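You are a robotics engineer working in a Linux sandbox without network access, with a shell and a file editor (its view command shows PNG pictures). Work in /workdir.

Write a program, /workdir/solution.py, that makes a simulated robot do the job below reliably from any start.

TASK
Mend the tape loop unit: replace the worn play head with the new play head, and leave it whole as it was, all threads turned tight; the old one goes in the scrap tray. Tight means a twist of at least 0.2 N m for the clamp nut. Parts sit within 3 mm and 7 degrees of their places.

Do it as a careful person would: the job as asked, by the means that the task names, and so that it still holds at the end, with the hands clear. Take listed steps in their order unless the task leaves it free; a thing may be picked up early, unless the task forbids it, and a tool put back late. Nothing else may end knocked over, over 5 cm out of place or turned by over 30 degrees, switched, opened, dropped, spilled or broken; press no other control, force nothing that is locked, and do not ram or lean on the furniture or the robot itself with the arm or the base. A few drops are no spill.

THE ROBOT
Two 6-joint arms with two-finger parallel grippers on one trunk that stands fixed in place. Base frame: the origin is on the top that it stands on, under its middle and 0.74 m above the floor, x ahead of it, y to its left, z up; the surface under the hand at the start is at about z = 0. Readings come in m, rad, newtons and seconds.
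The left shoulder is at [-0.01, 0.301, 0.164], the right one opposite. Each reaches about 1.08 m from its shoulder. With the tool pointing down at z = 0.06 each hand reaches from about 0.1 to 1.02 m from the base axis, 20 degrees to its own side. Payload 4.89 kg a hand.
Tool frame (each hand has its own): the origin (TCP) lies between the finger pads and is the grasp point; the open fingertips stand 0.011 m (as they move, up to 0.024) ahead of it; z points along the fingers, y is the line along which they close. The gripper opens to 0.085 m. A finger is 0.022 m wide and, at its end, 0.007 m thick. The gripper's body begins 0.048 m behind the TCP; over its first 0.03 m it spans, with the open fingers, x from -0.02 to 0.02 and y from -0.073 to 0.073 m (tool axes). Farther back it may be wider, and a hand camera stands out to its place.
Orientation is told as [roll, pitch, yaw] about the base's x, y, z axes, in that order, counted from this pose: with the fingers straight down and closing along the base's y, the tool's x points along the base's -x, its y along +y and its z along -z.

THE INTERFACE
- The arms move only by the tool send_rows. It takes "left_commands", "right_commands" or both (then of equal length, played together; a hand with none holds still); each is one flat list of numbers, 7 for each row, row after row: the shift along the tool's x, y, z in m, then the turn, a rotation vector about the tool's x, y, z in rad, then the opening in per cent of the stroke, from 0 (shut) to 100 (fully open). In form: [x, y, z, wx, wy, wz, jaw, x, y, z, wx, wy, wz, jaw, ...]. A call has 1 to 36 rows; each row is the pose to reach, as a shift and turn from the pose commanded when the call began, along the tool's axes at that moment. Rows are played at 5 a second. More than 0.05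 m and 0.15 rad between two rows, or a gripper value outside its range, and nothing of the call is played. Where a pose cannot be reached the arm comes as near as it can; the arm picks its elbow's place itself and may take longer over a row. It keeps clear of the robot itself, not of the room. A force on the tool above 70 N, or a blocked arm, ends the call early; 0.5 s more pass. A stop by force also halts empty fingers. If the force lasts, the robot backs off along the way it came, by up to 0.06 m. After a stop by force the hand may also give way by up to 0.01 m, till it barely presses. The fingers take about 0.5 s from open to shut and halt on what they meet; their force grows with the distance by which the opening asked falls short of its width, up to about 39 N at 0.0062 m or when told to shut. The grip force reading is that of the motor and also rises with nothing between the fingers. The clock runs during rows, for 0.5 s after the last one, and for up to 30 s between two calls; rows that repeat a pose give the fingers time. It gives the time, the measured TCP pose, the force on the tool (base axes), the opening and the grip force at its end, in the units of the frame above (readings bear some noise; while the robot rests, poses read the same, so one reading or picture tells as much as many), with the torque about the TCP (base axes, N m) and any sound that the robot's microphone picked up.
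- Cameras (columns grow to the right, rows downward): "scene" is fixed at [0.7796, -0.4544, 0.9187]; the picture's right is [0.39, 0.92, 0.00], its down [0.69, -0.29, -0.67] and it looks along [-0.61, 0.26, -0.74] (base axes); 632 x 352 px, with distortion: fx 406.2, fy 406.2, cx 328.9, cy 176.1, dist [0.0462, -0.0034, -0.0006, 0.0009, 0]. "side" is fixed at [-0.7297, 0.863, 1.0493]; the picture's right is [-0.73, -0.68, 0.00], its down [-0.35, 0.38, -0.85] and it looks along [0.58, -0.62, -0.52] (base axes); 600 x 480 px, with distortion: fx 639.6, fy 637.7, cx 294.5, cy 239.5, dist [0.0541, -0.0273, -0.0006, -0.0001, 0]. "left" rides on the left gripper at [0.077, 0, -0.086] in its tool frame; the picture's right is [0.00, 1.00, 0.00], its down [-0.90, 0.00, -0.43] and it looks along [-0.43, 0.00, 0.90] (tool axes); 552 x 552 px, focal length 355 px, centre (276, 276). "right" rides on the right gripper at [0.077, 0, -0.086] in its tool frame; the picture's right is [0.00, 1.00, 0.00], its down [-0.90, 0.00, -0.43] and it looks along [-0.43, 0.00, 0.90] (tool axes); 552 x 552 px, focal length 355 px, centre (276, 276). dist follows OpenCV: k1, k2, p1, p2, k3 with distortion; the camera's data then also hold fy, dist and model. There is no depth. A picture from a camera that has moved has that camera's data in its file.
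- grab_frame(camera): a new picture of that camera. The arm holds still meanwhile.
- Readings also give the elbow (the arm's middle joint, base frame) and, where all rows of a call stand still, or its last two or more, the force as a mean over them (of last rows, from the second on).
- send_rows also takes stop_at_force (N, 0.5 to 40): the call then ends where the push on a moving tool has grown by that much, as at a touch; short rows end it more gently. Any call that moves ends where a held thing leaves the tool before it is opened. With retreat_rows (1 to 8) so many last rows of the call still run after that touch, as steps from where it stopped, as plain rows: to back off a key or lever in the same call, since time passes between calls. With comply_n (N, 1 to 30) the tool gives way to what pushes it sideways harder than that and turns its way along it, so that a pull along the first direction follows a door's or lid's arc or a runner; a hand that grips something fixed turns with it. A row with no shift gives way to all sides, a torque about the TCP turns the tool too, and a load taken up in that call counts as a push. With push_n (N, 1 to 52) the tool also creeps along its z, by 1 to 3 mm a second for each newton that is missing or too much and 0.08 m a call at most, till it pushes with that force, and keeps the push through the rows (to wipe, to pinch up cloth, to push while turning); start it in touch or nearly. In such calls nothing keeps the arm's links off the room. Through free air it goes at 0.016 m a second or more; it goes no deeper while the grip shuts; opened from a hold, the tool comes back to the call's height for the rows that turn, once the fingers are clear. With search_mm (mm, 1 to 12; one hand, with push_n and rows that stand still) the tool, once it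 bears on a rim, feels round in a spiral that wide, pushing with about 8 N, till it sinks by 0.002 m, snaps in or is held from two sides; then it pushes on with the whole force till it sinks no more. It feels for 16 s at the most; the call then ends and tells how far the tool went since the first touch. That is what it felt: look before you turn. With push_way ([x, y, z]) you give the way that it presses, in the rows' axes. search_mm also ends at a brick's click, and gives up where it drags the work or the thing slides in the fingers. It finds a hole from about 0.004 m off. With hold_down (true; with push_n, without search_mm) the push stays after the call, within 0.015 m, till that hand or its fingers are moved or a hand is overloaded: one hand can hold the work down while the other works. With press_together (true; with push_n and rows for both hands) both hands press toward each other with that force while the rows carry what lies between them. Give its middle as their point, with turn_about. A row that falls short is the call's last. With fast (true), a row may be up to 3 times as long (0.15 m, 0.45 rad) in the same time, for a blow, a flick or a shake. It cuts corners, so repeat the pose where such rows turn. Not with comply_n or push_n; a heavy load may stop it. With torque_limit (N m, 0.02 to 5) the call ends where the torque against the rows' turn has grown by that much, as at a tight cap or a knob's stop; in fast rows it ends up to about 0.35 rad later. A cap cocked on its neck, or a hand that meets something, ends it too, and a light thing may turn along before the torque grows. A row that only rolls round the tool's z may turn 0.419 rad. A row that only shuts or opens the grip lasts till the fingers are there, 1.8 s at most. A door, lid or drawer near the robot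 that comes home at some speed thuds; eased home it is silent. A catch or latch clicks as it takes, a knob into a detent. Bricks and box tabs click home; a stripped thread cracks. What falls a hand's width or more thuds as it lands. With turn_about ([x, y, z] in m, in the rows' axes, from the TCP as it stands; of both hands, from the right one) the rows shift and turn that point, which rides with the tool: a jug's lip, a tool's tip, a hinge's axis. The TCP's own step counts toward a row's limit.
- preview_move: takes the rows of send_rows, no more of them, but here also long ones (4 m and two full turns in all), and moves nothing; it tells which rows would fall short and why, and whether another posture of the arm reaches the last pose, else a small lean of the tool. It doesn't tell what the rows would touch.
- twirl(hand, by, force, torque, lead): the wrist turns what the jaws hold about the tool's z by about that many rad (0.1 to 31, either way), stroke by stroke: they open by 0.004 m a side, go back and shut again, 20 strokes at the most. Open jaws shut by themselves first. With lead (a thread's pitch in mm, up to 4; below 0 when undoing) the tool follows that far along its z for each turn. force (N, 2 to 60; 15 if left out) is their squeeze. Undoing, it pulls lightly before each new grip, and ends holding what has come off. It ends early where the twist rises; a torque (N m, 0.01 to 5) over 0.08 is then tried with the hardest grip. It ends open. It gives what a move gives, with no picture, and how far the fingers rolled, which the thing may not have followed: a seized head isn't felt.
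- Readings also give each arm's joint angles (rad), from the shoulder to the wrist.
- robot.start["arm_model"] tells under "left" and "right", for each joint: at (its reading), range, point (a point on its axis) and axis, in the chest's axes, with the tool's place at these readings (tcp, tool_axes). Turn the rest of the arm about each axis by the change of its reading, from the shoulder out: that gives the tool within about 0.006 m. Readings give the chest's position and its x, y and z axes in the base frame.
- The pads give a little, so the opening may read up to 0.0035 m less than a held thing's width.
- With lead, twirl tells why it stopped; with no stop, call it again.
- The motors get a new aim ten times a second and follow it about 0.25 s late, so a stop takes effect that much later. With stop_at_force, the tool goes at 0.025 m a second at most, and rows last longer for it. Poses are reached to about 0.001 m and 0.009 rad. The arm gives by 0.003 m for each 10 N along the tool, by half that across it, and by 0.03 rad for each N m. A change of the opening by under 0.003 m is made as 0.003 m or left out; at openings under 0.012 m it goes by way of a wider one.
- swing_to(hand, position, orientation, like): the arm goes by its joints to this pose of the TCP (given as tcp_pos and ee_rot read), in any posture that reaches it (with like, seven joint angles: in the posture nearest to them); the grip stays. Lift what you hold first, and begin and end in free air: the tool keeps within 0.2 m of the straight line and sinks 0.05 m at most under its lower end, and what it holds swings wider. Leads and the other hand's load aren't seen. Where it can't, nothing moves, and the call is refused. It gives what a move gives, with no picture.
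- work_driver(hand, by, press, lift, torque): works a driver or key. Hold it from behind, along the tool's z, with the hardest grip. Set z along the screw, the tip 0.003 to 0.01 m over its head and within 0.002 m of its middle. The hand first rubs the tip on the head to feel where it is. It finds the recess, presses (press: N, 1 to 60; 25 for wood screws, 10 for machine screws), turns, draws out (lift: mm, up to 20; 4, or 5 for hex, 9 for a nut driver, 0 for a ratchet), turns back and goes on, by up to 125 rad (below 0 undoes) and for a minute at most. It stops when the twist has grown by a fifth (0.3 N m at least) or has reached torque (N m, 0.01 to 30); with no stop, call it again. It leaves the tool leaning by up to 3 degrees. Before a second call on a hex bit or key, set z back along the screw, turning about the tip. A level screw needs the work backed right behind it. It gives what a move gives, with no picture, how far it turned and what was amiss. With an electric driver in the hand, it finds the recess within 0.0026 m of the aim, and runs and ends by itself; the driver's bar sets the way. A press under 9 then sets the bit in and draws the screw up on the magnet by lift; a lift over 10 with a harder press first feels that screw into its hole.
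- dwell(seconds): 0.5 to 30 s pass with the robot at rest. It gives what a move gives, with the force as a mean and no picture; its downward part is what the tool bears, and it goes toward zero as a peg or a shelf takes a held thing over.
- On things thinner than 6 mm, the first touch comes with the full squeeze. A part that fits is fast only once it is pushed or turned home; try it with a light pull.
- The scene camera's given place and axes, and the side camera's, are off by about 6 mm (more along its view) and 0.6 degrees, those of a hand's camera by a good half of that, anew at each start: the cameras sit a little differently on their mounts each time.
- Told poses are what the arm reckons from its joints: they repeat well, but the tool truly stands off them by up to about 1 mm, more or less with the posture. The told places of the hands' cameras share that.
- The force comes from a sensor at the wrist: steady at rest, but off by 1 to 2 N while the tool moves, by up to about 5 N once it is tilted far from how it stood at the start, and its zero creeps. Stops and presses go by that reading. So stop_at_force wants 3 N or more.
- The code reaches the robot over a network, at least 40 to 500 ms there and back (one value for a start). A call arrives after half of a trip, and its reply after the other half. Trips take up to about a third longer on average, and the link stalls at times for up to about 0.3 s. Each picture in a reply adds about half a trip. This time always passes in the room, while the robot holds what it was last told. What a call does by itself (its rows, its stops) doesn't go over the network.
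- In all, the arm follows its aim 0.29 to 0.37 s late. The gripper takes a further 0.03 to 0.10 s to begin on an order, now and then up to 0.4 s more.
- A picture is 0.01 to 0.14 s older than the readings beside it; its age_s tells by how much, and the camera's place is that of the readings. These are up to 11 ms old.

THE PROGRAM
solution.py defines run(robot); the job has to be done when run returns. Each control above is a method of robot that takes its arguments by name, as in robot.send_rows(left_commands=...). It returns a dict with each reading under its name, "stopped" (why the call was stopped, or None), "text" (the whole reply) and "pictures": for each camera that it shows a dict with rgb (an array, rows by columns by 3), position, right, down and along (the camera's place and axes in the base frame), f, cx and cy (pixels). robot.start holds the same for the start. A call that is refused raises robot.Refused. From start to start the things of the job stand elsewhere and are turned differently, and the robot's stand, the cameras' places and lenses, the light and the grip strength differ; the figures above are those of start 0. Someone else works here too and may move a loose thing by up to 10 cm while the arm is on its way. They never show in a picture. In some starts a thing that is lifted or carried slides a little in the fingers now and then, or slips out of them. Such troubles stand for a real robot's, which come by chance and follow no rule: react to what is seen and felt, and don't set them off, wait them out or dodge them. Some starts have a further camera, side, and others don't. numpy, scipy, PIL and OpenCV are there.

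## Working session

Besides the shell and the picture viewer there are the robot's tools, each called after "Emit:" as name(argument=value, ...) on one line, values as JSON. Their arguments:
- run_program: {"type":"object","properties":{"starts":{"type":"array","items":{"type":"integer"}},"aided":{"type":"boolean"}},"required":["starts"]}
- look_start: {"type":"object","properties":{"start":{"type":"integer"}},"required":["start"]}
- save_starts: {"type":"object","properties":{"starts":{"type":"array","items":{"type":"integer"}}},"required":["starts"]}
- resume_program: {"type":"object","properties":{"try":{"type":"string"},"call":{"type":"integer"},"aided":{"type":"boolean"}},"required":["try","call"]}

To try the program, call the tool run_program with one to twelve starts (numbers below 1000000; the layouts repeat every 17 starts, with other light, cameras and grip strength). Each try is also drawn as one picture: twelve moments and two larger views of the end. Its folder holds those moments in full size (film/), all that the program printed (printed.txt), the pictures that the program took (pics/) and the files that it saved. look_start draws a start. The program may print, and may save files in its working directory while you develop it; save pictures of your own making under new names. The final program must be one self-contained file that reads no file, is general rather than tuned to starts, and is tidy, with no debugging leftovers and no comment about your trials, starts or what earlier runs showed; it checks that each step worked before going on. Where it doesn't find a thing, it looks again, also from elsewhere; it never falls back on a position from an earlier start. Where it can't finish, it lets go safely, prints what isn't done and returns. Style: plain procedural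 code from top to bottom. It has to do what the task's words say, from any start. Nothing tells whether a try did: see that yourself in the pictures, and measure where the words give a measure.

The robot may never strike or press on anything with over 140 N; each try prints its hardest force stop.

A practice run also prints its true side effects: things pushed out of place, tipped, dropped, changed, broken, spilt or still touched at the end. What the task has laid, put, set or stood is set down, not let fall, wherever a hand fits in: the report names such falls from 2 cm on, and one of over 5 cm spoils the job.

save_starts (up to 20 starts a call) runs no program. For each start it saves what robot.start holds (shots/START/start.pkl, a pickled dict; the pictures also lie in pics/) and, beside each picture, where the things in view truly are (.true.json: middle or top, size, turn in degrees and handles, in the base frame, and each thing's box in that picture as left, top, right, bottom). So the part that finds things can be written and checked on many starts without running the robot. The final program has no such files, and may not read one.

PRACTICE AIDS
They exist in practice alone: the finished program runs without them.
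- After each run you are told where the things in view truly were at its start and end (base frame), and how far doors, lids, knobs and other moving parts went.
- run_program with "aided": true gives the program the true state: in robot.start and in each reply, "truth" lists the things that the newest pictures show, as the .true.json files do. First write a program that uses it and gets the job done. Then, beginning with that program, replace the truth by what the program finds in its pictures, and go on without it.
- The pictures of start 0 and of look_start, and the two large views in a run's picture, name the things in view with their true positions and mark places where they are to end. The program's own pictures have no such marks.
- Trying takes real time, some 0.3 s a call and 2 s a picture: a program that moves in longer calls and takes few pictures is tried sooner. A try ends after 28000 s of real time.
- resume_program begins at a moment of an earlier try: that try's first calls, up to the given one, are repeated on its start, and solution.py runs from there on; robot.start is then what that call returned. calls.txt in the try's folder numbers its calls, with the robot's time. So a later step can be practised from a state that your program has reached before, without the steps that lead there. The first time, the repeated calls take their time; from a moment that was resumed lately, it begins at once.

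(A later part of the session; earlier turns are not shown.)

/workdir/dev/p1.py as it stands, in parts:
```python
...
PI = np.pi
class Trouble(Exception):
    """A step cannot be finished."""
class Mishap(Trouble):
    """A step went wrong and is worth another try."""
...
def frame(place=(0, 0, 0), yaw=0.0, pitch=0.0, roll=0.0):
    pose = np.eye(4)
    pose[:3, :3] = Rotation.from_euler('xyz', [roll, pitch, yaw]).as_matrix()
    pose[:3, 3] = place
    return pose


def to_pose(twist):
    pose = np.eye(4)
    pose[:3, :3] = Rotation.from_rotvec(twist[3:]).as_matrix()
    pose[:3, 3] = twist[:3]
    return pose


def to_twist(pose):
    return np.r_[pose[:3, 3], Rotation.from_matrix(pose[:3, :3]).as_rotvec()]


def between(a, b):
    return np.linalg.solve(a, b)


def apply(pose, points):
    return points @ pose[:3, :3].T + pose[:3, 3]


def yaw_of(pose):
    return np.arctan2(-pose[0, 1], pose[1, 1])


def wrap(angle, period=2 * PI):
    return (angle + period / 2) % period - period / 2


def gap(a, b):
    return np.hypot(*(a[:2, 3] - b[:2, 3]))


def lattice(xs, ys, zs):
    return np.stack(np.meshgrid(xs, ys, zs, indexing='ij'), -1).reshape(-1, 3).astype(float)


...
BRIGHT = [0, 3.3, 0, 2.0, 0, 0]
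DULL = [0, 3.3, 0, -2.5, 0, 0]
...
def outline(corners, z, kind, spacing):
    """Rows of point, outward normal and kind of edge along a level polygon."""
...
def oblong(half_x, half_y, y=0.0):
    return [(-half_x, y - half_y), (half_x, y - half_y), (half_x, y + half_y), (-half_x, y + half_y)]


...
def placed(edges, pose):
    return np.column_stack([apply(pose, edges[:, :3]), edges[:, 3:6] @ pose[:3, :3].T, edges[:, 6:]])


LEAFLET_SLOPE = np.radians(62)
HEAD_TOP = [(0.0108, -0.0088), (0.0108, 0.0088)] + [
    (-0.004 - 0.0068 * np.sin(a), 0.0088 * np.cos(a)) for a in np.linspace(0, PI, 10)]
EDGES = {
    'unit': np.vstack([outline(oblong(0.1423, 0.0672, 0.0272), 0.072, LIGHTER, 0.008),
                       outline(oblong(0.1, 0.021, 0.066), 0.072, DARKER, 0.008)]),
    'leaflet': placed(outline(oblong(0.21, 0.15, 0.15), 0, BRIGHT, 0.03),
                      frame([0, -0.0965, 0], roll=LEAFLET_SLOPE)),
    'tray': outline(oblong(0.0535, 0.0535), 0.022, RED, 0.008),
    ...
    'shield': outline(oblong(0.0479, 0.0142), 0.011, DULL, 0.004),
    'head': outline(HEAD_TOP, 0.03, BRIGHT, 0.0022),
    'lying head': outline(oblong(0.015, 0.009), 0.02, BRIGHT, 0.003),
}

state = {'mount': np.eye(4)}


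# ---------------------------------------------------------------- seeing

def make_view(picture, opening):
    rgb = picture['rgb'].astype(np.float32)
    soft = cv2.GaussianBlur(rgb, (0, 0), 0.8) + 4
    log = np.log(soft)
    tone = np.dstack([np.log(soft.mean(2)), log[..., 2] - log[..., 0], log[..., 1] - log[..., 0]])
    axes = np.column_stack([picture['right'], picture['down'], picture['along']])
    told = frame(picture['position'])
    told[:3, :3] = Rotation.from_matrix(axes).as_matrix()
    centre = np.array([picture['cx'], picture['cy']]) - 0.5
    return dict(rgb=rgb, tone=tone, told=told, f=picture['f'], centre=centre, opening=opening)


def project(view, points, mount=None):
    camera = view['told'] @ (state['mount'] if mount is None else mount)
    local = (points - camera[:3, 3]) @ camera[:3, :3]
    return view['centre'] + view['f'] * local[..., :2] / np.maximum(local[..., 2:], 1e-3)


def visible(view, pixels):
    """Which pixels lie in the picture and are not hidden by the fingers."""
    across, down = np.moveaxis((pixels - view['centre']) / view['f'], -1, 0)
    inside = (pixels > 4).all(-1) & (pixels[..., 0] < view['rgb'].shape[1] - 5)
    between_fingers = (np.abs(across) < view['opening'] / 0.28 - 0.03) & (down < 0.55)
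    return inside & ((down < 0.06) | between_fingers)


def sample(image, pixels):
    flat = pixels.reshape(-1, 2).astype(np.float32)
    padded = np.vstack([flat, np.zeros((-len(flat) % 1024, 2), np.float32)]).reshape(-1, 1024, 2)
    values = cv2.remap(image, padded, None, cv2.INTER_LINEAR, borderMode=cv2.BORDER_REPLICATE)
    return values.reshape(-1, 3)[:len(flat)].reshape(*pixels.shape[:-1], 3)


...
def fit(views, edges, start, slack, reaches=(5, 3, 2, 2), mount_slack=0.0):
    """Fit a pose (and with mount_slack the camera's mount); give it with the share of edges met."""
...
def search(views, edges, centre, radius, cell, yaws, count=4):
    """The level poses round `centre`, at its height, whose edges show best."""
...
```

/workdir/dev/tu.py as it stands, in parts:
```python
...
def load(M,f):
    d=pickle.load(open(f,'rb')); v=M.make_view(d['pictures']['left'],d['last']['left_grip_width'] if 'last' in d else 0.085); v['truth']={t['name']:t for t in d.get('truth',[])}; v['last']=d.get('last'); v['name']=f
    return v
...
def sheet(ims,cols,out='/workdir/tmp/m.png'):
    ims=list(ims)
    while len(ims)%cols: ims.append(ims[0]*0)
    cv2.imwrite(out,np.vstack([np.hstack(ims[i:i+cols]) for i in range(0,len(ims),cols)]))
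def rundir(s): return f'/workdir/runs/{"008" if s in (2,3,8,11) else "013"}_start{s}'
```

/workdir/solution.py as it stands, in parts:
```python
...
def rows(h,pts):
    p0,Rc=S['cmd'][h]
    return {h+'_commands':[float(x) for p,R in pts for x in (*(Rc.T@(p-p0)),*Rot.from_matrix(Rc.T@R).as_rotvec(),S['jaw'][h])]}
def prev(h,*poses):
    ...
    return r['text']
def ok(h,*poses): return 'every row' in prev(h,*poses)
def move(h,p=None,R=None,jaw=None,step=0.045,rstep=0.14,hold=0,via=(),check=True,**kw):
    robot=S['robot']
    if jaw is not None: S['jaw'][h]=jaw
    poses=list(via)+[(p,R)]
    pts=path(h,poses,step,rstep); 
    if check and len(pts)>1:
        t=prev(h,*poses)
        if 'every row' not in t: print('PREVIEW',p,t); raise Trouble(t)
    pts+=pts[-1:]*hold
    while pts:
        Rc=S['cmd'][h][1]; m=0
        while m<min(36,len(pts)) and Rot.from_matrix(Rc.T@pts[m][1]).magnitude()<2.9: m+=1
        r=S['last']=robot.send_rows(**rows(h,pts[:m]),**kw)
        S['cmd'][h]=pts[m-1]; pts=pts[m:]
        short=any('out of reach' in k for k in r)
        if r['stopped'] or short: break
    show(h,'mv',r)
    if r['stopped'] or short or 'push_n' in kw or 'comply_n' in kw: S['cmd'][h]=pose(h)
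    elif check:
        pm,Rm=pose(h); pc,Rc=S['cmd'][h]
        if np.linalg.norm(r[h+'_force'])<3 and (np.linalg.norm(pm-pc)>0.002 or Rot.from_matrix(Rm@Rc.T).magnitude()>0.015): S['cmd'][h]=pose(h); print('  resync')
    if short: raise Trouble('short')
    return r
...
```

View /workdir/tmp/m.png

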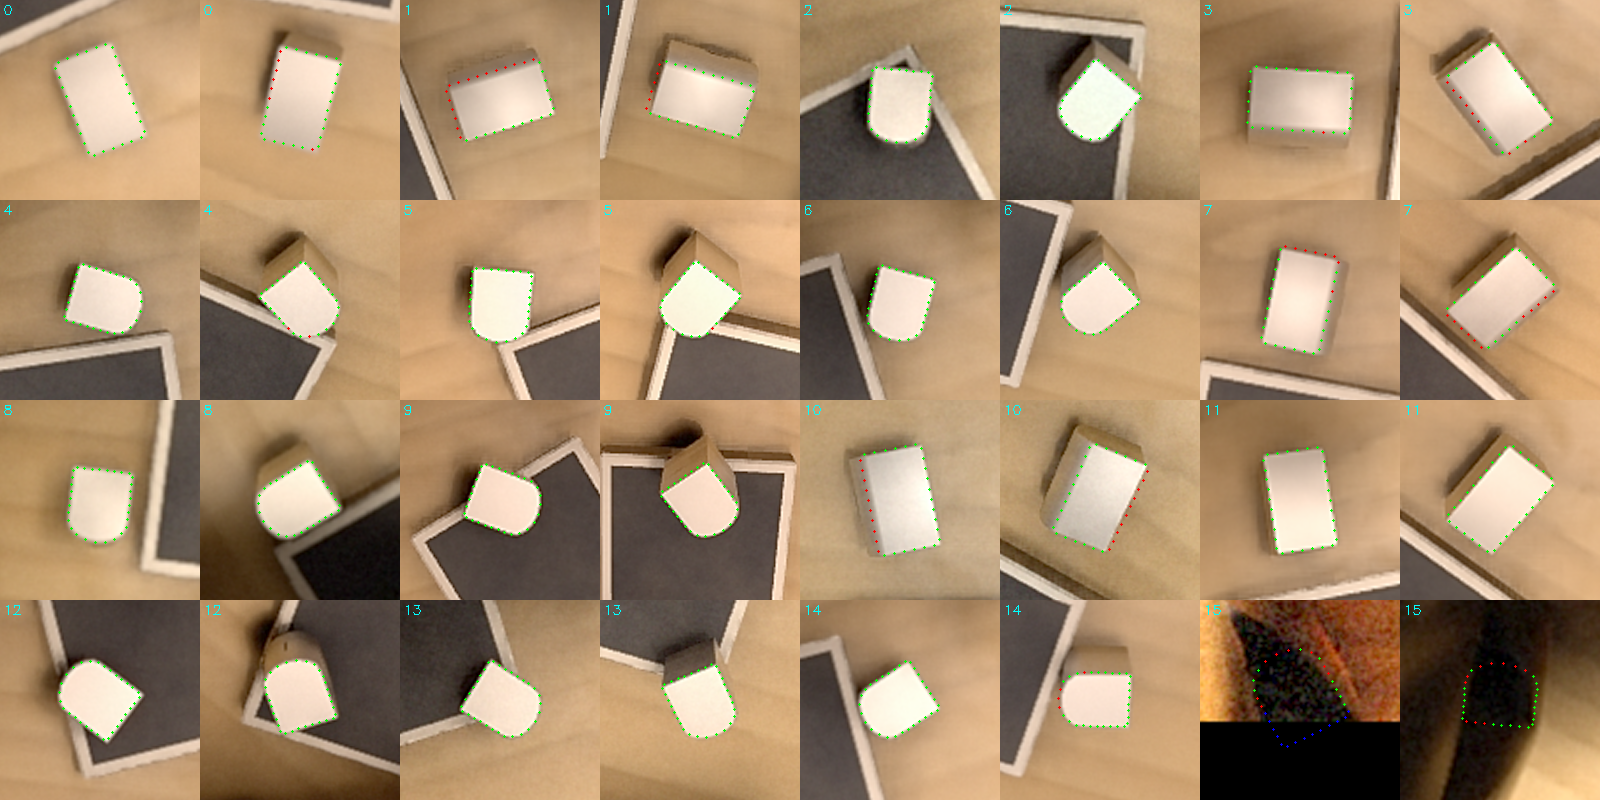

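```bash
cd /workdir; grep -n "roll" runs/007_start0/printed.txt | head -8 | cut -c1-200; grep -n "cover\|pop" runs/00[2-7]_start0/printed.txt | head -10 | cut -c1-220; python3 - <<'E'
import pickle
d=pickle.load(open('runs/011_start0/n_tight.pkl','rb'))
print(d['last']['text']); print([k for k in d['last']])
print([t['name'] for t in d['last'].get('truth',[])]); print([t['name'] for t in d['truth']])
d=pickle.load(open('runs/007_start0/hd_a.pkl','rb'))
for t in d['truth']: print(t)
E
```

```text
26:l roll 2.34 [177.9, -30.5, 143.4] err [-0.7, 0.7, 0.4] [3, 1, 1] F [0.0, 0.0, -0.3] T [0.02, 0.0, 0.01] w 0.0352 0.1 t 42.4 
28:l roll -5.20 [178.3, -30.5, 144.4] err [-0.3, 0.7, 0.6] [0, 0, 2] F [3.0, -2.4, 0.2] T [0.12, 0.02, -0.03] w 0.0248 38.8 t 47.0 
32:l roll 5.31 [177.9, -30.3, 144.8] err [-0.7, 0.9, 1.0] [-4, -3, -1] F [-0.3, 0.1, -0.1] T [0.02, -0.05, 0.02] w 0.036 0.0 t 51.1 
34:l roll -5.20 [178.3, -30.6, 145.8] err [-0.3, 0.6, 1.1] [2, -1, 1] F [2.6, -2.0, 0.1] T [0.11, 0.01, -0.04] w 0.0244 38.8 t 55.7 
38:l roll 5.14 [177.7, -30.4, 145.2] err [-0.9, 0.8, 0.5] [3, 3, 1] F [-0.3, -0.2, -0.2] T [0.03, -0.06, -0.01] w 0.0356 0.1 t 59.7 
40:l roll -5.20 [178.4, -30.4, 146.1] err [-0.2, 0.8, 0.6] [-1, -2, 3] F [2.4, -1.7, -0.2] T [0.08, -0.06, -0.01] w 0.0244 38.5 t 64.4 
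44:l roll 5.14 [177.9, -30.2, 145.7] err [-0.7, 1.0, 0.2] [0, 3, -2] F [-0.6, -0.1, 0.3] T [0.03, -0.11, 0.0] w 0.0356 0.1 t 68.4 
46:l roll -5.20 [177.9, -30.4, 146.6] err [-0.7, 0.8, 0.3] [0, -2, -1] F [3.3, -2.3, -0.2] T [0.11, 0.04, 0.0] w 0.0248 38.7 t 73.0 
runs/002_start0/printed.txt:1:[{'name': 'tape loop unit', 'centre': [0.196, -0.108, 0.066], 'size': [0.3, 0.18, 0.132], 'yaw': -86.0, 'tilt': 0, 'foot_top_z': [0.0, 0.132]}, {'name': 'new play head', 'centre': [0.16, 0.1
runs/003_start0/printed.txt:70:[{'name': 'tape loop unit', 'centre': [0.196, -0.108, 0.066], 'size': [0.3, 0.18, 0.132], 'yaw': -86.0, 'tilt': 0, 'foot_top_z': [0.0, 0.132]}, {'name': 'new play head', 'centre': [0.16, 0.
runs/005_start0/printed.txt:56:    TRUE head cover [0.45, 0.3, 0.033] [0.197, 0.052, 0.065] 0.0 0 [0.0, 0.065]
runs/005_start0/printed.txt:70:    TRUE head cover [0.45, 0.3, 0.033] [0.197, 0.052, 0.065] 0.0 0 [0.0, 0.065]
runs/007_start0/printed.txt:14:l mv [184.4, -108.8, 133.6] err [0.4, 0.2, 0.6] [2, 2, 2] F [-0.4, -0.1, -1.3] T [0.03, -0.08, 0.0] w 0.052 38.3 t 18.9 ['heard: pop']
runs/007_start0/printed.txt:179:    TRUE head cover [0.47, 0.33, 0.033] [0.197, 0.052, 0.065] 0.0 0 [0.0, 0.065]
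runs/007_start0/printed.txt:193:    TRUE head cover [0.47, 0.33, 0.033] [0.197, 0.052, 0.065] 0.0 0 [0.0, 0.065]
time: 637.5
left_tcp_pos: [0.1781, -0.0312, 0.1432]
left_ee_rot: [0.002, -0.005, 2.627]
left_force: [-1.2, -3.1, -0.7]
left_ft_torque: [-0.05, -0.08, 0.22]
left_grip_width: 0.0248
left_grasp_force: 38.7
left_joint angles: [1.021, 0.03, 0.0, 2.087, 2.112, 1.567, -2.635]
left_elbow: [0.0599, 0.4061, 0.589]
right_tcp_pos: [-0.0008, -0.236, 0.5998]
right_ee_rot: [-0.003, -0.002, 1.2]
right_force: [-0.7, 0.2, 0.1]
right_ft_torque: [-0.02, -0.1, 0.01]
right_grip_width: 0.0852
right_grasp_force: 0.0
right_joint angles: [1.133, -0.504, 0.0, 1.182, 0.679, 1.574, -0.068]
right_elbow: [-0.0331, -0.603, 0.5361]
left joints allow a turn about the tool's z of: [0.349, -5.585]
chest position: [-0.0, -0.0001, 0.164]
chest axes: [[1.0, 0.0, 0.0], [0.0, 1.0, 0.0], [0.0, 0.0, 1.0]]
['stopped', 'text', 'time', 'left_tcp_pos', 'left_ee_rot', 'left_force', 'left_ft_torque', 'left_grip_width', 'left_grasp_force', 'left_joint angles', 'left_elbow', 'right_tcp_pos', 'right_ee_rot', 'right_force', 'right_ft_torque', 'right_grip_width', 'right_grasp_force', 'right_joint angles', 'right_elbow', "left joints allow a turn about the tool's z of", 'chest position', 'chest axes', 'truth']
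['tape loop unit', 'erase head', 'record head', 'new play head', 'head shield', 'clamp bar', 'clamp nut', 'clamp nut', 'head cover', 'worn play head', 'echo scrap', 'spare head pad', 'echo leaflet', 'scrap tray']
['tape loop unit', 'erase head', 'record head', 'new play head', 'head shield', 'clamp bar', 'clamp nut', 'clamp nut', 'head cover', 'worn play head', 'echo scrap', 'spare head pad', 'echo leaflet', 'scrap tray']
{'name': 'tape loop unit', 'centre': [0.196, -0.108, 0.066], 'size': [0.3, 0.18, 0.132], 'yaw': -86.0, 'tilt': 0, 'foot_top_z': [0.0, 0.132]}
{'name': 'erase head', 'centre': [0.181, -0.073, 0.091], 'size': [0.018, 0.022, 0.03], 'yaw': -86.0, 'tilt': 0, 'foot_top_z': [0.076, 0.106]}
{'name': 'record head', 'centre': [0.184, -0.109, 0.091], 'size': [0.018, 0.022, 0.03], 'yaw': -86.0, 'tilt': 0, 'foot_top_z': [0.076, 0.106]}
{'name': 'new play head', 'centre': [0.16, 0.183, 0.011], 'size': [0.018, 0.022, 0.03], 'yaw': -86.0, 'tilt': 90, 'foot_top_z': [-0.001, 0.023]}
{'name': 'clamp bar', 'centre': [0.31, 0.131, 0.005], 'size': [0.178, 0.018, 0.009], 'yaw': -86.0, 'tilt': 0, 'foot_top_z': [0.0, 0.009]}
{'name': 'head cover', 'centre': [0.47, 0.33, 0.033], 'size': [0.197, 0.052, 0.065], 'yaw': 0.0, 'tilt': 0, 'foot_top_z': [0.0, 0.065]}
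{'name': 'worn play head', 'centre': [0.186, -0.145, 0.091], 'size': [0.018, 0.022, 0.03], 'yaw': -86.0, 'tilt': 0, 'foot_top_z': [0.076, 0.106]}
{'name': 'echo scrap', 'top': [0.24, -0.363, 0.004], 'size': [0.104, 0.104], 'yaw': -89.0}
{'name': 'echo leaflet', 'centre': [0.468, -0.05, 0.133], 'size': [0.42, 0.193, 0.265], 'yaw': -94.0, 'tilt': 0, 'foot_top_z': [0.0, 0.265]}
{'name': 'scrap tray', 'centre': [0.24, -0.363, 0.011], 'size': [0.11, 0.11, 0.022], 'yaw': -89.0, 'tilt': 0, 'foot_top_z': [0.0, 0.022]}
{'name': 'spare head pad', 'centre': [0.22, 0.2, 0.006], 'size': [0.07, 0.07, 0.012], 'yaw': -83.0, 'tilt': 0, 'foot_top_z': [0.0, 0.012]}
```

```bash
cd /workdir; python3 - <<'E'
s=open('dev/p1.py').read()
s=s.replace("""    'head': outline(HEAD_TOP, 0.03, BRIGHT, 0.0022),
    'lying head': outline(oblong(0.015, 0.009), 0.02, BRIGHT, 0.003),
}

state = {'mount': np.eye(4)}
""","""    'head': outline(HEAD_TOP, 0.03, BRIGHT, 0.0022),
    'head on its side': outline(oblong(0.015, 0.008), 0.018, BRIGHT, 0.003),
    'head on its face': outline(oblong(0.015, 0.0088), 0.022, BRIGHT, 0.003),
}
LYING = ('head on its side', 'head on its face')

# Blocks that the hand must keep off: half length, half width, middle along y, height.
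BLOCKS = {
    'unit': [(0.15, 0.09, 0.012, 0.1), (0.1, 0.026, 0, 0.137)],
    'leaflet': [(0.21, 0.0965, 0, 0.265)],
    'tray': [(0.055, 0.055, 0, 0.022)],
    'pad': [(0.035, 0.035, 0, 0.012)],
    'cover': [(0.0985, 0.026, 0, 0.065)],
    'nut': [(0.0125, 0.0125, 0, 0.013)],
    'bar': [(0.089, 0.009, 0, 0.009)],
    'shield': [(0.0485, 0.0145, 0, 0.011)],
    'head': [(0.011, 0.009, 0, 0.03)],
    'head on its side': [(0.015, 0.011, 0, 0.018)],
    'head on its face': [(0.015, 0.009, 0, 0.022)],
}

# Level surfaces other than the table that a part may rest on: half length, half width, height.
FLOORS = {'pad': (0.035, 0.035, 0.012), 'tray': (0.052, 0.052, 0.004), 'unit': (0.15, 0.1, 0.072)}

# The height of the grasp point over a part's foot, and the opening to come down with.
GRIP = {'cover': (0.055, 0.085), 'nut': (0.026, 0.04), 'bar': (0.025, 0.036),
        'shield': (0.0255, 0.046), 'head': (0.04, 0.03)}

SEATS = {
    'cover': frame([0, 0, 0.072]),
    'left nut': frame([-0.078, 0, 0.117]),
    'right nut': frame([0.078, 0, 0.117]),
    'bar': frame([0, 0, 0.108]),
    'shield': frame([0, 0, 0.097]),
    'worn head': frame([0.036, 0, 0.076], PI / 2),
    'new head': frame([0.036, 0, 0.076], PI / 2),
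}

state = {}
""")
open('dev/p1.py','w').write(s)
E
cat > dev/p2.py <<'E'


def tinted(views, edges, pose, name):
    """The share of the points just inside an outline that have the part's colour."""
    rim = edges[edges[:, 6:].tolist().index(edges[0, 6:].tolist()):][(edges[:, 6:] == edges[0, 6:]).all(1)]
    points = apply(pose, rim[:, :3] - 0.003 * rim[:, 3:6])
    tones = []
    for view in views:
        pixels = project(view, points)
        tones.append(sample(view['tone'], pixels)[visible(view, pixels)] - state['wood'])
    light, blue, green = np.vstack(tones + [np.zeros((1, 3))]).T
    if name == 'bar':
        return np.mean(blue > 0.7)
    if name in ('unit', 'leaflet', 'tray', 'pad', 'worn head'):
        return 1.0
    return np.mean((blue > 0.2) & (blue < 1.1) & (light > (-1.0 if 'head' in name else -2.2)))


# ---------------------------------------------------------------- where the things are

def shape_of(name):
    return state['shapes'].get(name, name.split()[-1])


def where(name):
    if name in state['seated']:
        return state['things']['unit'] @ state['seated'][name]
    return state['things'][name]


def roof(points, margin, without=()):
    """The height of what is known to stand at these points, widened by a margin."""
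    top = np.zeros(points.shape[:-1])
    for name, pose in state['things'].items():
        if name in without:
            continue
        x, y = np.moveaxis((points[..., :2] - pose[:2, 3]) @ pose[:2, :2], -1, 0)
        for half_x, half_y, middle, height in BLOCKS[shape_of(name)]:
            inside = (np.abs(x) < half_x + margin) & (np.abs(y - middle) < half_y + margin)
            if name == 'leaflet':
                height = np.minimum(height, (y + half_y + margin) * np.tan(LEAFLET_SLOPE))
            top = np.maximum(top, inside * (pose[2, 3] + height))
    return top


def rests(pose):
    """Whether there is a surface under a pose, at its height."""
    heights = [0.0]
    for name, (half_x, half_y, height) in FLOORS.items():
        if name in state['things']:
            x, y = np.abs(between(state['things'][name], pose)[:2, 3])
            beyond = max(x - half_x, y - half_y)
            if beyond < 0.004:
                heights = [height] + (heights if beyond > -0.004 else [])
    return any(abs(pose[2, 3] - height) < 0.002 for height in heights)


def find(name, views, centre, radius, known=None):
    """The best match for a thing round `centre`, as quality, shape and pose.

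    With `known`, only the shape, the height and the turn that it is believed to have are tried.
    """
    shapes, levels = [shape_of(name)], [0.0]
    if known is not None:
        levels = [known[2, 3]]
    elif name in SEATS:
        levels += [floor[2] for floor in FLOORS.values()]
        shapes = ['head', *LYING] if 'head' in name else shapes
    twins = [pose for other, pose in state['things'].items()
             if other != name and other.split()[-1] == name.split()[-1]]
    found = [(0.0, shapes[0], frame())]
    for shape in shapes:
        edges = EDGES[shape]
        if name == 'worn head':
            edges = np.column_stack([edges[:, :6], np.tile(DULL, (len(edges), 1))])
        size = np.hypot(edges[:, 0], edges[:, 1]).max()
        cell = float(np.clip(size / 45, 0.001, 0.006))
        period = {'unit': 2 * PI, 'leaflet': 2 * PI, 'head': 2 * PI, 'tray': PI / 2, 'pad': PI / 2}.get(shape, PI)
        turn = 1.8 * cell / size
        if shape == 'nut':
            yaws = [0.0]
        elif known is not None:
            yaws = yaw_of(known) + np.arange(-0.3, 0.3, turn)
        elif shape in ('unit', 'leaflet'):
            yaws = np.arange(-0.8, 0.8, turn) - PI / 2
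        else:
            yaws = np.arange(0, period, turn)
        slack = np.array([0.004, 0.004, 0.0003, 0.001, 0.001, 0.001 if shape == 'nut' else 0.08])
        for level in levels:
            for start in search(views, edges, np.r_[centre[:2], level], radius, cell, yaws):
                if known is None and name in SEATS and not rests(start):
                    continue
                if any(gap(start, twin) < 0.015 for twin in twins):
                    continue
                pose, quality = fit(views, edges, start, slack, (3 if size < 0.03 else 6, 3, 2, 2))
                yaw = yaw_of(pose)
                if name in state['things']:
                    before = yaw_of(state['things'][name])
                    yaw = before if shape == 'nut' else before + wrap(yaw - before, period)
                found.append((quality * tinted(views, edges, pose, name), shape,
                              frame([*pose[:2, 3], level], yaw)))
    return max(found, key=lambda match: match[0])


def note(name, views, centre, radius, known=None):
    """Look for a thing in these views and, if it is there, remember its place."""
    quality, shape, pose = find(name, views, centre, radius, known)
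    if quality < (0.35 if name == 'unit' else 0.5):
        return False
    if shape in LYING and shape_of(name) not in LYING:
        # A head that has toppled lies with its top away from where it stood.
        stood = state['things'].get(name, state['things'].get('pad', pose))
        if (pose[:3, 3] - stood[:3, 3]) @ pose[:3, 0] < 0:
            pose = pose @ frame(yaw=PI)
    state['things'][name], state['shapes'][name] = pose, shape
    return True


def map_table(views):
    """Mark the bare wood that hangs together with the table round the unit."""
    points = lattice(*TABLE, [0]).reshape(len(TABLE[0]), len(TABLE[1]), 3)
    tones, seen = [], []
    for view in views:
        pixels = project(view, points)
        tones.append(sample(view['tone'], pixels))
        seen.append(visible(view, pixels))
    tones, seen = np.array(tones), np.array(seen)
    away = np.linalg.norm(points - where('unit')[:3, 3], axis=-1)
    state['wood'] = np.median(tones[seen & (away < 0.35) & (roof(points, 0.03) == 0)], axis=0)
    bare = np.zeros(away.shape, bool)
    for tone, shown in zip(tones - state['wood'], seen):
        light = tone[..., 0].astype(np.float32)
        even = cv2.morphologyEx(light, cv2.MORPH_GRADIENT, np.ones((3, 3))) < 0.3
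        bare |= shown & even & (light > -1.0) & (np.abs(tone[..., 1:]) < [0.2, 0.12]).all(-1)
    bare = cv2.erode((bare & (roof(points, 0) == 0)).astype(np.uint8), np.ones((5, 5)), borderValue=0)
    labels = cv2.connectedComponents(bare)[1]
    state['bare'] = np.isin(labels, labels[(bare > 0) & (away < 0.25)])


# ---------------------------------------------------------------- moving the hand

DOWN = np.diag([-1.0, 1.0, -1.0, 1.0])
UP = np.array([0, 0, 1.0, 0, 0])
STROKE = 0.085
ARM_FOOT = np.array([0.06, 0.42])
TABLE = (np.arange(0.08, 0.66, 0.005), np.arange(-0.5, 0.66, 0.005))
TURN_ROOM = "left joints allow a turn about the tool's z of"


def hand_pose(hand):
    return frame(hand[:3], hand[3], hand[4]) @ DOWN


def hand_of(pose, near_yaw=0.0):
    yaw, back = yaw_of(pose), -pose[:3, 2]
    lean = np.arctan2(back[0] * np.cos(yaw) + back[1] * np.sin(yaw), back[2])
    return np.r_[pose[:3, 3], near_yaw + wrap(yaw - near_yaw), lean]


def reading(name):
    return np.array(state['reply'][state['side'] + '_' + name], float)


def measured():
    roll, pitch, yaw = reading('ee_rot')
    return frame(reading('tcp_pos'), yaw, pitch, roll) @ DOWN


def here():
    joints = reading('joint angles')
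    return hand_of(state['aim'], joints[-1] - joints[0])


def use(side):
    state['side'] = side
    state['aim'], state['opening'] = measured(), min(STROKE, float(reading('grip_width')))


def rows_for(hands):
    rows, turn = [], np.array([0, 0, 0, 1.0])
    for hand in hands:
        step = between(state['aim'], hand_pose(hand))
        quaternion = Rotation.from_matrix(step[:3, :3]).as_quat()
        turn = quaternion if quaternion @ turn > 0 else -quaternion
        sine = np.linalg.norm(turn[:3]) + 1e-12
        rows += [*step[:3, 3], *(2 * np.arctan2(sine, turn[3]) * turn[:3] / sine),
                 100 * state['opening'] / STROKE]
    return {state['side'] + '_commands': [float(value) for value in rows]}


def line(goals, step, turn=0.13, start=None):
    hands, last = [], here() if start is None else start
    for goal in goals:
        change = goal - last
        count = int(max(np.linalg.norm(change[:3]) / step, np.linalg.norm(change[3:]) / turn)) + 1
        hands += [last + change * (i + 1) / count for i in range(count)]
        last = goal
    return hands


def reachable(hands):
    picks = np.unique(np.linspace(0, len(hands) - 1, 36).round().astype(int))
    try:
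        answer = state['robot'].preview_move(**rows_for([hands[i] for i in picks]))
    except state['robot'].Refused:
        return False
    return 'every row' in answer['text']


def play(hands, **options):
    """Play rows; tell whether a touch or a torque that was asked for ended them."""
    for first in range(0, len(hands), 36):
        part = hands[first:first + 36]
        reply = state['reply'] = state['robot'].send_rows(**rows_for(part), **options)
        state['snapped'] |= 'snap' in reply['text']
        short = any('out of reach' in key for key in reply)
        freed = reply['stopped'] or short or 'push_n' in options
        state['aim'] = measured() if freed else hand_pose(part[-1])
        if state['held'] and state['opening'] == 0 and reading('grip_width') < 0.01:
            name, offset = state['held']
            state['held'] = None
            pose = measured() @ offset
            state['things'][name] = frame([*pose[:2, 3], 0], yaw_of(pose))
            state['lost'].add(name)
            raise Mishap(f'the {name} slipped out of the fingers')
        if reply['stopped'] and options:
            return True
        if reply['stopped'] or short:
            raise Mishap(f"a move ended early: {reply['stopped'] or 'out of reach'}")
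    return False


def move(*goals, step=0.03, turn=0.13, **options):
    return play(line(goals, step, turn), **options)


def settle():
    """In free air, draw the aim toward the measured pose, so that small errors don't add up."""
    error = to_twist(between(state['aim'], measured()))
    large = np.linalg.norm(error[:3]) > 0.0015 or np.linalg.norm(error[3:]) > 0.015
    state['aim'] = state['aim'] @ to_pose(error * (1.0 if large else 0.4))


def set_opening(opening):
    state['opening'] = opening
    play([here()])


def look():
    picture = state['robot'].grab_frame(camera='left')['pictures']['left']
    return make_view(picture, float(reading('grip_width')))


def filled(half_x, half_y, heights, middle=0.0):
    return lattice(middle + np.linspace(-half_x, half_x, 2 + int(half_x / 0.012)),
                   np.linspace(-half_y, half_y, 2 + int(half_y / 0.012)), heights)


def hull(opening):
    """Points on the fingers, gripper, camera, wrist and load, in the tool's frame."""
    points = [filled(0.011, opening / 2 + 0.008, [0.024, 0]), filled(0.015, opening / 2 + 0.028, [-0.022]),
              filled(0.02, 0.073, [-0.048]), filled(0.04, 0.073, [-0.085]),
              filled(0.022, 0.025, [-0.068], 0.078), filled(0.05, 0.05, [-0.15]),
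              lattice([-0.09, 0, 0.09], [-0.09, 0, 0.09], [-0.21])]
    if state['held']:
        name, offset = state['held']
        half_x, half_y, _, height = BLOCKS[name.split()[-1]][0]
        points.append(apply(offset, filled(half_x, half_y, [0, height])))
    return np.vstack(points)


def headroom(hands, opening, margin, without=()):
    """How far the hand, at each of these poses, is above the table and what stands on it."""
    points = hull(opening)
    points = np.array([apply(hand_pose(hand), points) for hand in hands])
    return (points[..., 2] - roof(points, margin, without)).min(1)


def route(goal, then=()):
    """Rows to a goal that keep low but clear of everything, or None if the arm can't follow any."""
    start = here()
    step = 0.02 if state['held'] else 0.04
    opening = float(reading('grip_width')) if state['held'] else STROKE
    routes = []
    for via in [None, (0.27, 0.0), (0.27, 0.15), (0.3, 0.3), (0.4, 0.42)]:
        middle = (start + goal) / 2
        if via:
            middle[:2] = via
        hands = np.array([start] + line([middle, goal], step))
        clear = hands[:, 2] - headroom(hands, opening, 0.025) + 0.02
        heights = np.maximum(hands[:, 2], np.max([clear, np.r_[clear[1:], 0], np.r_[0, clear[:-1]]], 0))
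        hands[:, 2] = np.minimum(np.maximum.accumulate(heights), np.maximum.accumulate(heights[::-1])[::-1])
        length = np.linalg.norm(np.diff(hands[:, :3], axis=0), axis=1).sum()
        routes.append((length + 4 * hands[:, 2].max(), hands))
    for _, hands in sorted(routes, key=lambda entry: entry[0])[:4]:
        rows = line([*hands, goal], 1.2 * step, 0.14)
        if reachable(rows + list(then)):
            return rows
    return None


def windings(goal):
    """The goal with each count of whole wrist turns that the joint may allow, the nearest first."""
    reach = goal[:2] - ARM_FOOT
    pan = -np.arctan2(reach[1], reach[0]) - np.arcsin(min(1.0, 0.134 / np.linalg.norm(reach)))
    yaws = [yaw for yaw in wrap(goal[3]) + np.array([-2 * PI, 0, 2 * PI]) if abs(yaw + pan) < 3.1]
    return [np.r_[goal[:3], yaw, goal[4]] for yaw in sorted(yaws, key=lambda yaw: abs(yaw + pan))]


def travel(goal, sink=0.0):
    """Go to a goal from which the hand can sink by so much; tell whether there was a way."""
    for wound in windings(goal):
        low = wound - sink * UP
        if not reachable(line([np.r_[0.4, 0.25, 0.3, wound[3], 0], wound, low], 0.1, 0.5)):
            continue
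        rows = route(wound, [low])
        if rows:
            if not state['held']:
                state['opening'] = STROKE
            play(rows)
            settle()
            return True
    return False


def hover(goal, least):
    """The pose over a goal, at least so much higher, where hand and load are clear of everything."""
    opening = float(reading('grip_width')) if state['held'] else STROKE
    return goal + UP * max(least, 0.02 - headroom([goal], opening, 0.025)[0])


def rise(step=0.01):
    move(hover(here(), 0.0), step=step)
    settle()


def view_from(target, distance, yaw, lean):
    """The pose of the hand at which its camera looks at a point."""
    hand = np.array([0, 0, 0, yaw, lean], float)
    hand[:3] = target - apply(hand_pose(hand), CAMERA + distance * CAMERA_AXIS)
    return hand


CAMERA = np.array([0.077, 0, -0.086])
CAMERA_AXIS = np.array([-0.4307, 0, 0.9025])


# ---------------------------------------------------------------- looking round

SURVEY = np.array([[0.55, 0.35, 0.42, 0, 0.3], [0.36, 0.33, 0.42, 0, 0.2],
                   [0.3, 0.0, 0.42, 0, 0.15], [0.27, -0.22, 0.36, 0, 0.15]])
SECOND_SURVEY = np.array([[0.33, -0.25, 0.42, -0.6, 0.05], [0.36, 0.05, 0.42, -0.8, 0.05],
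                          [0.42, 0.3, 0.42, 0.5, 0.1], [0.42, 0.5, 0.42, 0.6, 0.35]])
WORKPLACE = np.array([0.35, 0.08])


def park_right_arm():
    use('right')
    start = here()
    move(np.r_[start[:2], 0.5, 0, 0], np.array([0.3, -0.25, 0.6, 0.3, 0]),
         np.array([0, -0.235, 0.6, 1.2, 0]), step=0.045)
    use('left')


def survey(stations):
    """Pictures of the whole table, taken from above all that stands on it."""
    views = []
    state['opening'] = STROKE
    for station in stations:
        start = here()
        rows = line([np.r_[start[:2], max(start[2], station[2]), start[3:]], station], 0.045)
        if reachable(rows):
            play(rows)
            settle()
            views.append(look())
        elif travel(station):
            views.append(look())
    return views


def look_at(target, distance, turns=(0.0,)):
    """Pictures of a point from the arm's side of it, at these turns from the arm's line."""
    bearing = np.arctan2(*(target[:2] - ARM_FOOT)[::-1])
    views = []
    for turn in turns:
        for lean in (0.2, 0.5, 0.8):
            station = view_from(target, distance, max(bearing, -0.6) + turn, lean)
            if travel(hover(station, 0.0)):
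                views.append(look())
                break
    return views


def hunt(name):
    """Find a thing that isn't where it was thought to be: near by first, then everywhere."""
    if name in state['things']:
        last = state['things'][name][:3, 3]
        for distance, radius, turns in ((0.25, 0.13, (0, 0.7)), (0.36, 0.22, (-0.6, 0.3))):
            if note(name, look_at(last, distance, turns), last, radius):
                state['lost'].discard(name)
                return
    for stations in (SURVEY, SECOND_SURVEY):
        if note(name, survey(stations), WORKPLACE, 0.5):
            state['lost'].discard(name)
            return
    raise Trouble(f'the {name} is nowhere to be seen')


def take_stock():
    """Find the things on the table, and fit the camera's mount on the unit."""
    views = survey(SURVEY)
    for name in ('unit', 'leaflet'):
        if not note(name, views, WORKPLACE, 0.45):
            views += survey(SECOND_SURVEY)
            if not note(name, views, WORKPLACE, 0.45):
                raise Trouble(f'the {name} is nowhere to be seen')
    edges = np.vstack([EDGES['unit'], placed(EDGES['cover'], SEATS['cover'])])
    for _ in range(3):
        unit, close = where('unit'), []
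        for turn, along in ((PI, 0.03), (PI / 2, 0), (0, -0.03), (-PI / 2, 0)):
            if travel(view_from(apply(unit, np.array([along, 0, 0.085])), 0.25, yaw_of(unit) + turn, 0.1)):
                close.append(look())
        slack = np.array([0.01, 0.01, 0.0005, 0.001, 0.001, 0.05])
        mount_slack = np.array([0.003, 0.003, 0.005, 0.006, 0.006, 0.006])
        unit, quality = fit(close, edges, unit, slack, (10, 8, 5, 3, 2, 2), mount_slack)
        if quality > 0.6:
            break
        state['mount'] = np.eye(4)
        hunt('unit')
    else:
        raise Trouble('the unit does not look as it should')
    state['things']['unit'] = frame([*unit[:2, 3], 0], yaw_of(unit))
    for name in ('leaflet', 'tray', 'pad'):
        note(name, views, WORKPLACE, 0.5)
    map_table(views)
    if 'pad' in state['things']:
        note('new head', views, where('pad')[:3, 3], 0.15)
    for name in ('tray', 'new head'):
        if name not in state['things']:
            hunt(name)


def confirm(name):
    """Measure a thing anew from where the hand is; if it has gone, find it and start the step over."""
    known = where(name)
    if not note(name, [look()], known[:3, 3], 0.02, known):
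        if state['held']:
            raise Mishap(f'the {name} is not where it was')
        hunt(name)
        raise Mishap(f'the {name} was not where it had been')


# ---------------------------------------------------------------- taking and laying down

def grips_for(name):
    """Upright grips on a part, as poses of the hand in the part's frame."""
    shape = shape_of(name)
    turns = np.arange(8) * PI / 4 if shape == 'nut' else (0, PI)
    grips = [hand_pose([0, 0, GRIP[shape][0], turn, 0]) for turn in turns]
    return sorted(grips, key=lambda grip: abs(wrap(yaw_of(where(name) @ grip) + 0.7)))


def go_over(name, grips, opening):
    """Bring the open hand over the first of these grips that has room and is in reach."""
    for grip in grips:
        goal = hand_of(where(name) @ grip)
        if name in state['seated'] or headroom([goal], opening, 0.004, [name])[0] > -0.001:
            over = hover(goal, 0.05)
            if travel(over, over[2] - goal[2]):
                return grip
    return None


def take(name, grips=None, opening=None):
    """Grip a part where it is."""
    if name in state['lost']:
        hunt(name)
    opening = opening or GRIP[shape_of(name)][1]
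    grip = go_over(name, grips or grips_for(name), opening)
    if grip is None:
        hunt('unit' if name in state['seated'] else name)
        raise Mishap(f'the hand cannot get at the {name}')
    confirm('unit' if name in state['seated'] else name)
    pose = where(name)
    goal = hand_of(pose @ grip, here()[3])
    state['opening'] = opening
    play(line([np.r_[goal[:2], here()[2], goal[3:]]], 0.02) * 1 + [np.r_[goal[:2], here()[2], goal[3:]]])
    settle()
    if move(goal, step=0.005, stop_at_force=5):
        if measured()[2, 3] > goal[2] + 0.003:
            raise Mishap(f'the fingers met something on their way to the {name}')
    set_opening(0.0)
    half_x, half_y = BLOCKS[shape_of(name)][0][:2]
    offset = between(measured(), pose)
    width = 2 * (half_y if abs(offset[1, 1]) > 0.7 else half_x)
    if abs(reading('grip_width') - width) > 0.004:
        set_opening(opening)
        raise Mishap(f'the fingers did not close on the {name}')
    # The fingers centre the part and square it to themselves.
    offset = np.linalg.inv(grip) + np.outer([1, 0, 1, 0], [0, 0, 0, 1]) * (offset - np.linalg.inv(grip))
    if shape_of(name) in LYING:
        offset = offset @ frame([-0.015, 0, BLOCKS[shape_of(name)][0][3] / 2], pitch=PI / 2)
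    state['held'] = name, offset
    state['things'].pop(name, None)
    state['shapes'].pop(name, None)


def release(pose):
    """Open the fingers, note where the part is and draw back."""
    name = state['held'][0]
    state['held'] = None
    set_opening(float(reading('grip_width')) + (0.03 if name == 'cover' else 0.012))
    if pose is not None:
        state['things'][name] = pose
    rise(0.015)


def free_spots(poses):
    """Where the held part may be laid on bare wood in one of these poses, the best first."""
    name, offset = state['held']
    spots = lattice(TABLE[0][2::3], TABLE[1][2::3], [0])
    spots = spots[np.linalg.norm(spots[:, :2] - ARM_FOOT, axis=1) > 0.27]
    half_x, half_y, _, height = BLOCKS[name.split()[-1]][0]
    body = filled(half_x, half_y, [0, height])
    others = [other for other in state['things'] if other not in ('new head', 'tray')]
    start = apply(where('unit'), np.array([-0.2, 0.1, 0]))
    choices = []
    for rank, pose in enumerate(poses):
        foot = spots[:, None] + apply(pose, body)
        cells = ((foot[..., :2] - [TABLE[0][0], TABLE[1][0]]) / 0.005).round().astype(int)
        cells = np.clip(cells, 0, np.array(state['bare'].shape) - 1)
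        good = state['bare'][cells[..., 0], cells[..., 1]].all(1)
        good &= (roof(foot, 0.025) == 0).all(1) & (roof(foot, 0.06, others) == 0).all(1)
        hand = spots[good][:, None] + apply(pose @ np.linalg.inv(offset), hull(2 * half_y + 0.03))
        tops = roof(hand, 0.02)
        clear = ((tops == 0) | (hand[..., 2] > tops + 0.015)).all(1)
        for spot in spots[good][clear]:
            distance = np.linalg.norm(spot - start)
            cost = abs(distance - 0.35) if name == 'cover' else distance
            choices.append((cost + 0.01 * rank, rank, frame(spot) @ pose))
    choices.sort(key=lambda choice: choice[0])
    picked = []
    for _, rank, pose in choices:
        if all(rank != other or gap(pose, taken) > 0.06 for other, taken in picked):
            picked.append((rank, pose))
    return [pose for _, pose in picked[:25]]


def lower_onto(pose):
    """From over its place, lower the held part till it touches; tell whether it stands there."""
    goal = hand_of(pose @ np.linalg.inv(state['held'][1]), here()[3])
    move(np.r_[goal[:2], here()[2], goal[3:]])
    touched = move(goal - 0.01 * UP, step=0.003, stop_at_force=4)
    return touched and measured()[2, 3] < goal[2] + 0.009


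def bring_over(pose, least):
    goal = hand_of(pose @ np.linalg.inv(state['held'][1]))
    over = hover(goal, least)
    return travel(over, over[2] - goal[2])


def lay_down(tipped=False):
    """Set the held part on a free place of the table; `tipped` lays a head on its side."""
    name, offset = state['held']
    base = frame([-0.015, 0, 0.01], pitch=PI / 2) if tipped else np.eye(4)
    turn = yaw_of(base @ np.linalg.inv(offset))
    yaws = sorted(np.arange(8) * PI / 4, key=lambda yaw: abs(wrap(yaw + 0.7)))
    for pose in free_spots([frame(yaw=yaw - turn) @ base for yaw in yaws]):
        if bring_over(pose, 0.025):
            if lower_onto(pose):
                if tipped:
                    state['shapes'][name] = LYING[0]
                release(pose @ np.linalg.inv(base))
                return
            rise()
    raise Trouble(f'there is no free place for the {name}')


def retry(step, *arguments, tries=6):
    """Do a step; after a mishap, get the hand free and empty and do it again."""
    for _ in range(tries):
        try:
            if state['held']:
                rise()
                lay_down()
            return step(*arguments)
        except Mishap as mishap:
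            print(f'Trying again, as {mishap}.')
            last = mishap
            if not state['held']:
                rise()
    raise Trouble(f'{last}, time after time')


# ---------------------------------------------------------------- the steps of the job

PITCH = 0.001


def ready_new_head():
    """Have the new head stand where an upright hand can take it."""
    name = 'new head'
    for _ in range(5):
        last = where(name)[:3, 3]
        if name in state['lost'] or not note(name, look_at(last, 0.21, (0, 0.6)), last, 0.12):
            hunt(name)
        if shape_of(name) == 'head':
            if go_over(name, grips_for(name), GRIP['head'][1]) is not None:
                return
            grips = [hand_pose([0, 0, 0.022, turn, lean]) @ frame([0, 0, -0.022])
                     for lean in (0.35, 0.6, 0.8, -0.35) for turn in (0, PI, PI / 2, -PI / 2)]
        else:
            # A lying head is taken at a slant and stands once the slant is reversed.
            slants = [(0, 0.87), (0, 0.79), (0, 0.96), (PI, -0.62), (0, 0.4), (0, 0), (PI, 0), (PI, 0.4), (PI, 0.8)]
            grips = [hand_pose([-0.003, 0, 0.003 + 0.011 * abs(np.sin(lean)), turn, lean]) @ frame([0, 0, -0.024])
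                     for turn, lean in slants]
        take(name, grips, 0.04)
        rise()
        lean = hand_of(np.linalg.inv(state['held'][1]))[4]
        lay_down(tipped=not -0.85 < lean < 1.0)
    raise Trouble('the new head cannot be stood up')


def turn_nut(angle, rate=0.4, **options):
    """Turn the hand about the stud, clockwise from above, and follow the thread."""
    return move(here() - angle * np.array([0, 0, PITCH / (2 * PI), 1, 0]), turn=rate, **options)


def wind_back(way):
    """Open, turn the hand as far as it goes against this way of turning, and shut again."""
    room = state['reply'][TURN_ROOM][1 if way > 0 else 0] + 0.15 * way
    state['opening'] = 0.036
    play([here()] + line([here() - [0, 0, 0, room, 0]], 1, 0.4))
    set_opening(0.0)


def unscrew():
    turned = 0.0
    while turned < 12 * 2 * PI:
        wind_back(-1)
        stroke = state['reply'][TURN_ROOM][1] + 0.15
        turn_nut(stroke)
        turned -= stroke
        if turned > 4.5 * 2 * PI:
            start, before = here(), reading('force')[2]
            move(start + 0.003 * UP)
            if reading('force')[2] > before - 3.5:
                return
            move(start)
    raise Trouble('a nut does not come undone')


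def screw_on():
    turned = 0.0
    while turned < 12 * 2 * PI:
        wind_back(1)
        start, stroke = here()[3], state['reply'][TURN_ROOM][0] - 0.15
        rate = 0.4 if turned + stroke < 5.2 * 2 * PI else 0.15
        stopped = turn_nut(stroke, rate, torque_limit=0.12)
        turned += start - here()[3]
        if stopped and tighten():
            return
    raise Trouble('a nut does not come tight')


def tighten():
    """Turn on in small steps till the twist is well over what is asked."""
    if state['reply'][TURN_ROOM][0] < 1.5:
        wind_back(1)
    twist = 0.0
    for _ in range(12):
        turn_nut(0.1)
        twist = reading('ft_torque')[2]
        if twist > 0.27:
            break
    return twist > 0.22


def take_out(name):
    """Take a part off the unit and lift it clear."""
    take(name)
    if name in state['seated']:
        if 'nut' in name:
            unscrew()
            state['held'] = name, between(measured(), frame(measured()[:3, 3] - [0, 0, GRIP['nut'][0]]))
        del state['seated'][name]
        move(here() + 0.012 * UP, step=0.002)
    rise(0.006)


def remove(name):
    if name in state['seated'] or name in state['lost']:
        take_out(name)
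        lay_down()


def scrap_worn_head():
    name = 'worn head'
    take_out(name)
    tray, turn = where('tray'), yaw_of(np.linalg.inv(state['held'][1]))
    for quarter in sorted(np.arange(4) * PI / 2, key=lambda yaw: abs(wrap(yaw_of(tray) + yaw + 0.4))):
        place = frame([0, 0, FLOORS['tray'][2]], quarter - turn)
        if bring_over(tray @ place, 0.09):
            confirm('tray')
            if not lower_onto(where('tray') @ place):
                raise Mishap('the worn head did not reach the floor of the tray')
            release(where('tray') @ place)
            return
    raise Trouble('the tray is out of reach')


def fit_in(name):
    """Bring a part to its seat and feel it in; it is still held afterwards."""
    take(name)
    rise()
    seat = SEATS[name]
    if 'nut' in name:
        seat = seat @ frame([0, 0, 0.006], -yaw_of(np.linalg.inv(state['held'][1])) + PI / 2)
    if not bring_over(where('unit') @ seat, 0.02):
        raise Mishap(f'the seat of the {name} is out of reach')
    for _ in range(3):
        confirm('unit')
        goal = hand_of(where('unit') @ seat @ np.linalg.inv(state['held'][1]), here()[3])
        move(np.r_[goal[:2], here()[2], goal[3:]])
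        settle()
        move(goal - 0.006 * UP, step=0.003, stop_at_force=4)
        if measured()[2, 3] > goal[2] + 0.004:
            play([here()] * 3, push_n=6, search_mm=4)
            move(goal * UP + here() * (1 - UP) - 0.006 * UP, step=0.003, stop_at_force=4)
        if measured()[2, 3] < goal[2] + 0.004:
            return
        rise(0.006)
    raise Mishap(f'the {name} does not go into its seat')


def press_cover():
    set_opening(0.0)
    top = apply(where('unit'), np.array([0, 0, 0.137 + 0.024]))
    move(np.r_[top[:2], here()[2:]])
    move(np.r_[top, here()[3:]] - 0.005 * UP, step=0.003, stop_at_force=4)
    for force in (25, 38, 50):
        if not state['snapped']:
            play([here()] * 12, push_n=force)
    rise()
    if not state['snapped']:
        raise Trouble('the cover does not snap home')


def refit(name):
    state['snapped'] = False
    fit_in(name)
    if 'nut' in name:
        screw_on()
    elif name != 'cover':
        play([here()] * 6, push_n=12)
    state['seated'][name] = SEATS[name]
    release(None)
    if name == 'cover':
        press_cover()


def let_go():
    """Set down whatever is held and lift the hand clear."""
    try:
        if state['held']:
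            rise()
            lay_down()
    except Trouble:
        if state['held']:
            move(here() * (1 - UP), step=0.004, stop_at_force=4)
            release(None)
    rise()
    travel(SURVEY[1])


def run(robot):
    state.update(robot=robot, reply=robot.start, mount=np.eye(4), wood=np.zeros(3), held=None,
                 snapped=False, things={}, shapes={}, lost=set(),
                 seated={name: seat for name, seat in SEATS.items() if name != 'new head'})
    outer = ['cover', 'left nut', 'right nut', 'bar', 'shield']
    steps = [('move the right arm aside', park_right_arm), ('find the things', take_stock),
             ('stand the new head up', ready_new_head)]
    steps += [(f'take off the {name}', remove, name) for name in outer]
    steps += [('put the worn head in the scrap tray', scrap_worn_head)]
    steps += [(f'fit the {name}', refit, name) for name in ['new head'] + outer[::-1]]
    try:
        while steps:
            retry(*steps[0][1:])
            steps.pop(0)
    except (Trouble, robot.Refused) as trouble:
        print(f'Stopped, as {trouble}. Not done: ' + '; '.join(step[0] for step in steps) + '.')
    try:
        let_go()
    except (Trouble, robot.Refused) as trouble:
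        print(f'The hand could not be drawn back, as {trouble}.')
E
cat > dev/hook.py <<'E'


# ======================= DEV HOOK (not part of the final program)
import pickle as _pk, sys as _sys, time as _time, traceback as _tb
_log=open('log.txt','w',buffering=1)
def L(*a): print(*a,file=_log)
_D={'n':0,'pic':0,'truth':{},'t':0}
def _r(x,k=1000,d=1): return np.round(np.array(x,float)*k,d).tolist()
_TN={'cover':'head cover','left nut':'clamp nut','right nut':'clamp nut','bar':'clamp bar','shield':'head shield','worn head':'worn play head','new head':'new play head','unit':'tape loop unit','tray':'scrap tray','pad':'spare head pad','leaflet':'echo leaflet'}
def _true(name,near):
    c=[t for t in _D.get('now',[]) if t['name']==_TN[name]]
    return min(c,key=lambda t:np.linalg.norm(np.array(t['centre'])-near)) if c else None
class _Proxy:
    def __init__(s,r): s.r=r; s.start=r.start; s.Refused=r.Refused
    def __getattr__(s,name):
        def call(**kw):
            _D['n']+=1
            who='<'.join([f.name for f in _tb.extract_stack()[-8:-1][::-1] if f.name not in('play','wrapped','retry','run','_run','<module>','call','main')][:3])
            try: rep=getattr(s.r,name)(**kw)
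            except s.r.Refused as e: L(_D['n'],who,'REFUSED',str(e)[:200]); raise
            if name=='preview_move':
                if 'every row' not in rep['text']: L(_D['n'],who,'preview:',rep['text'].replace('\n',' ')[:110])
                return rep
            if 'truth' in rep:
                _D['now']=rep['truth']; held=state.get('held'); cnt={}
                for t in rep['truth']:
                    if 'centre' not in t or 'lead' in t['name'] and 'board' not in t['name'] or 'plug' in t['name']: continue
                    k=t['name']
                    if k=='clamp nut': continue
                    o=_D['truth'].get(k)
                    if held and _TN[held[0]]==k: _D['truth'][k]=t; continue
                    if o is None: _D['truth'][k]=t
                    elif np.linalg.norm(np.array(o['centre'])-t['centre'])>.0035 or abs(o.get('tilt',0)-t.get('tilt',0))>5:
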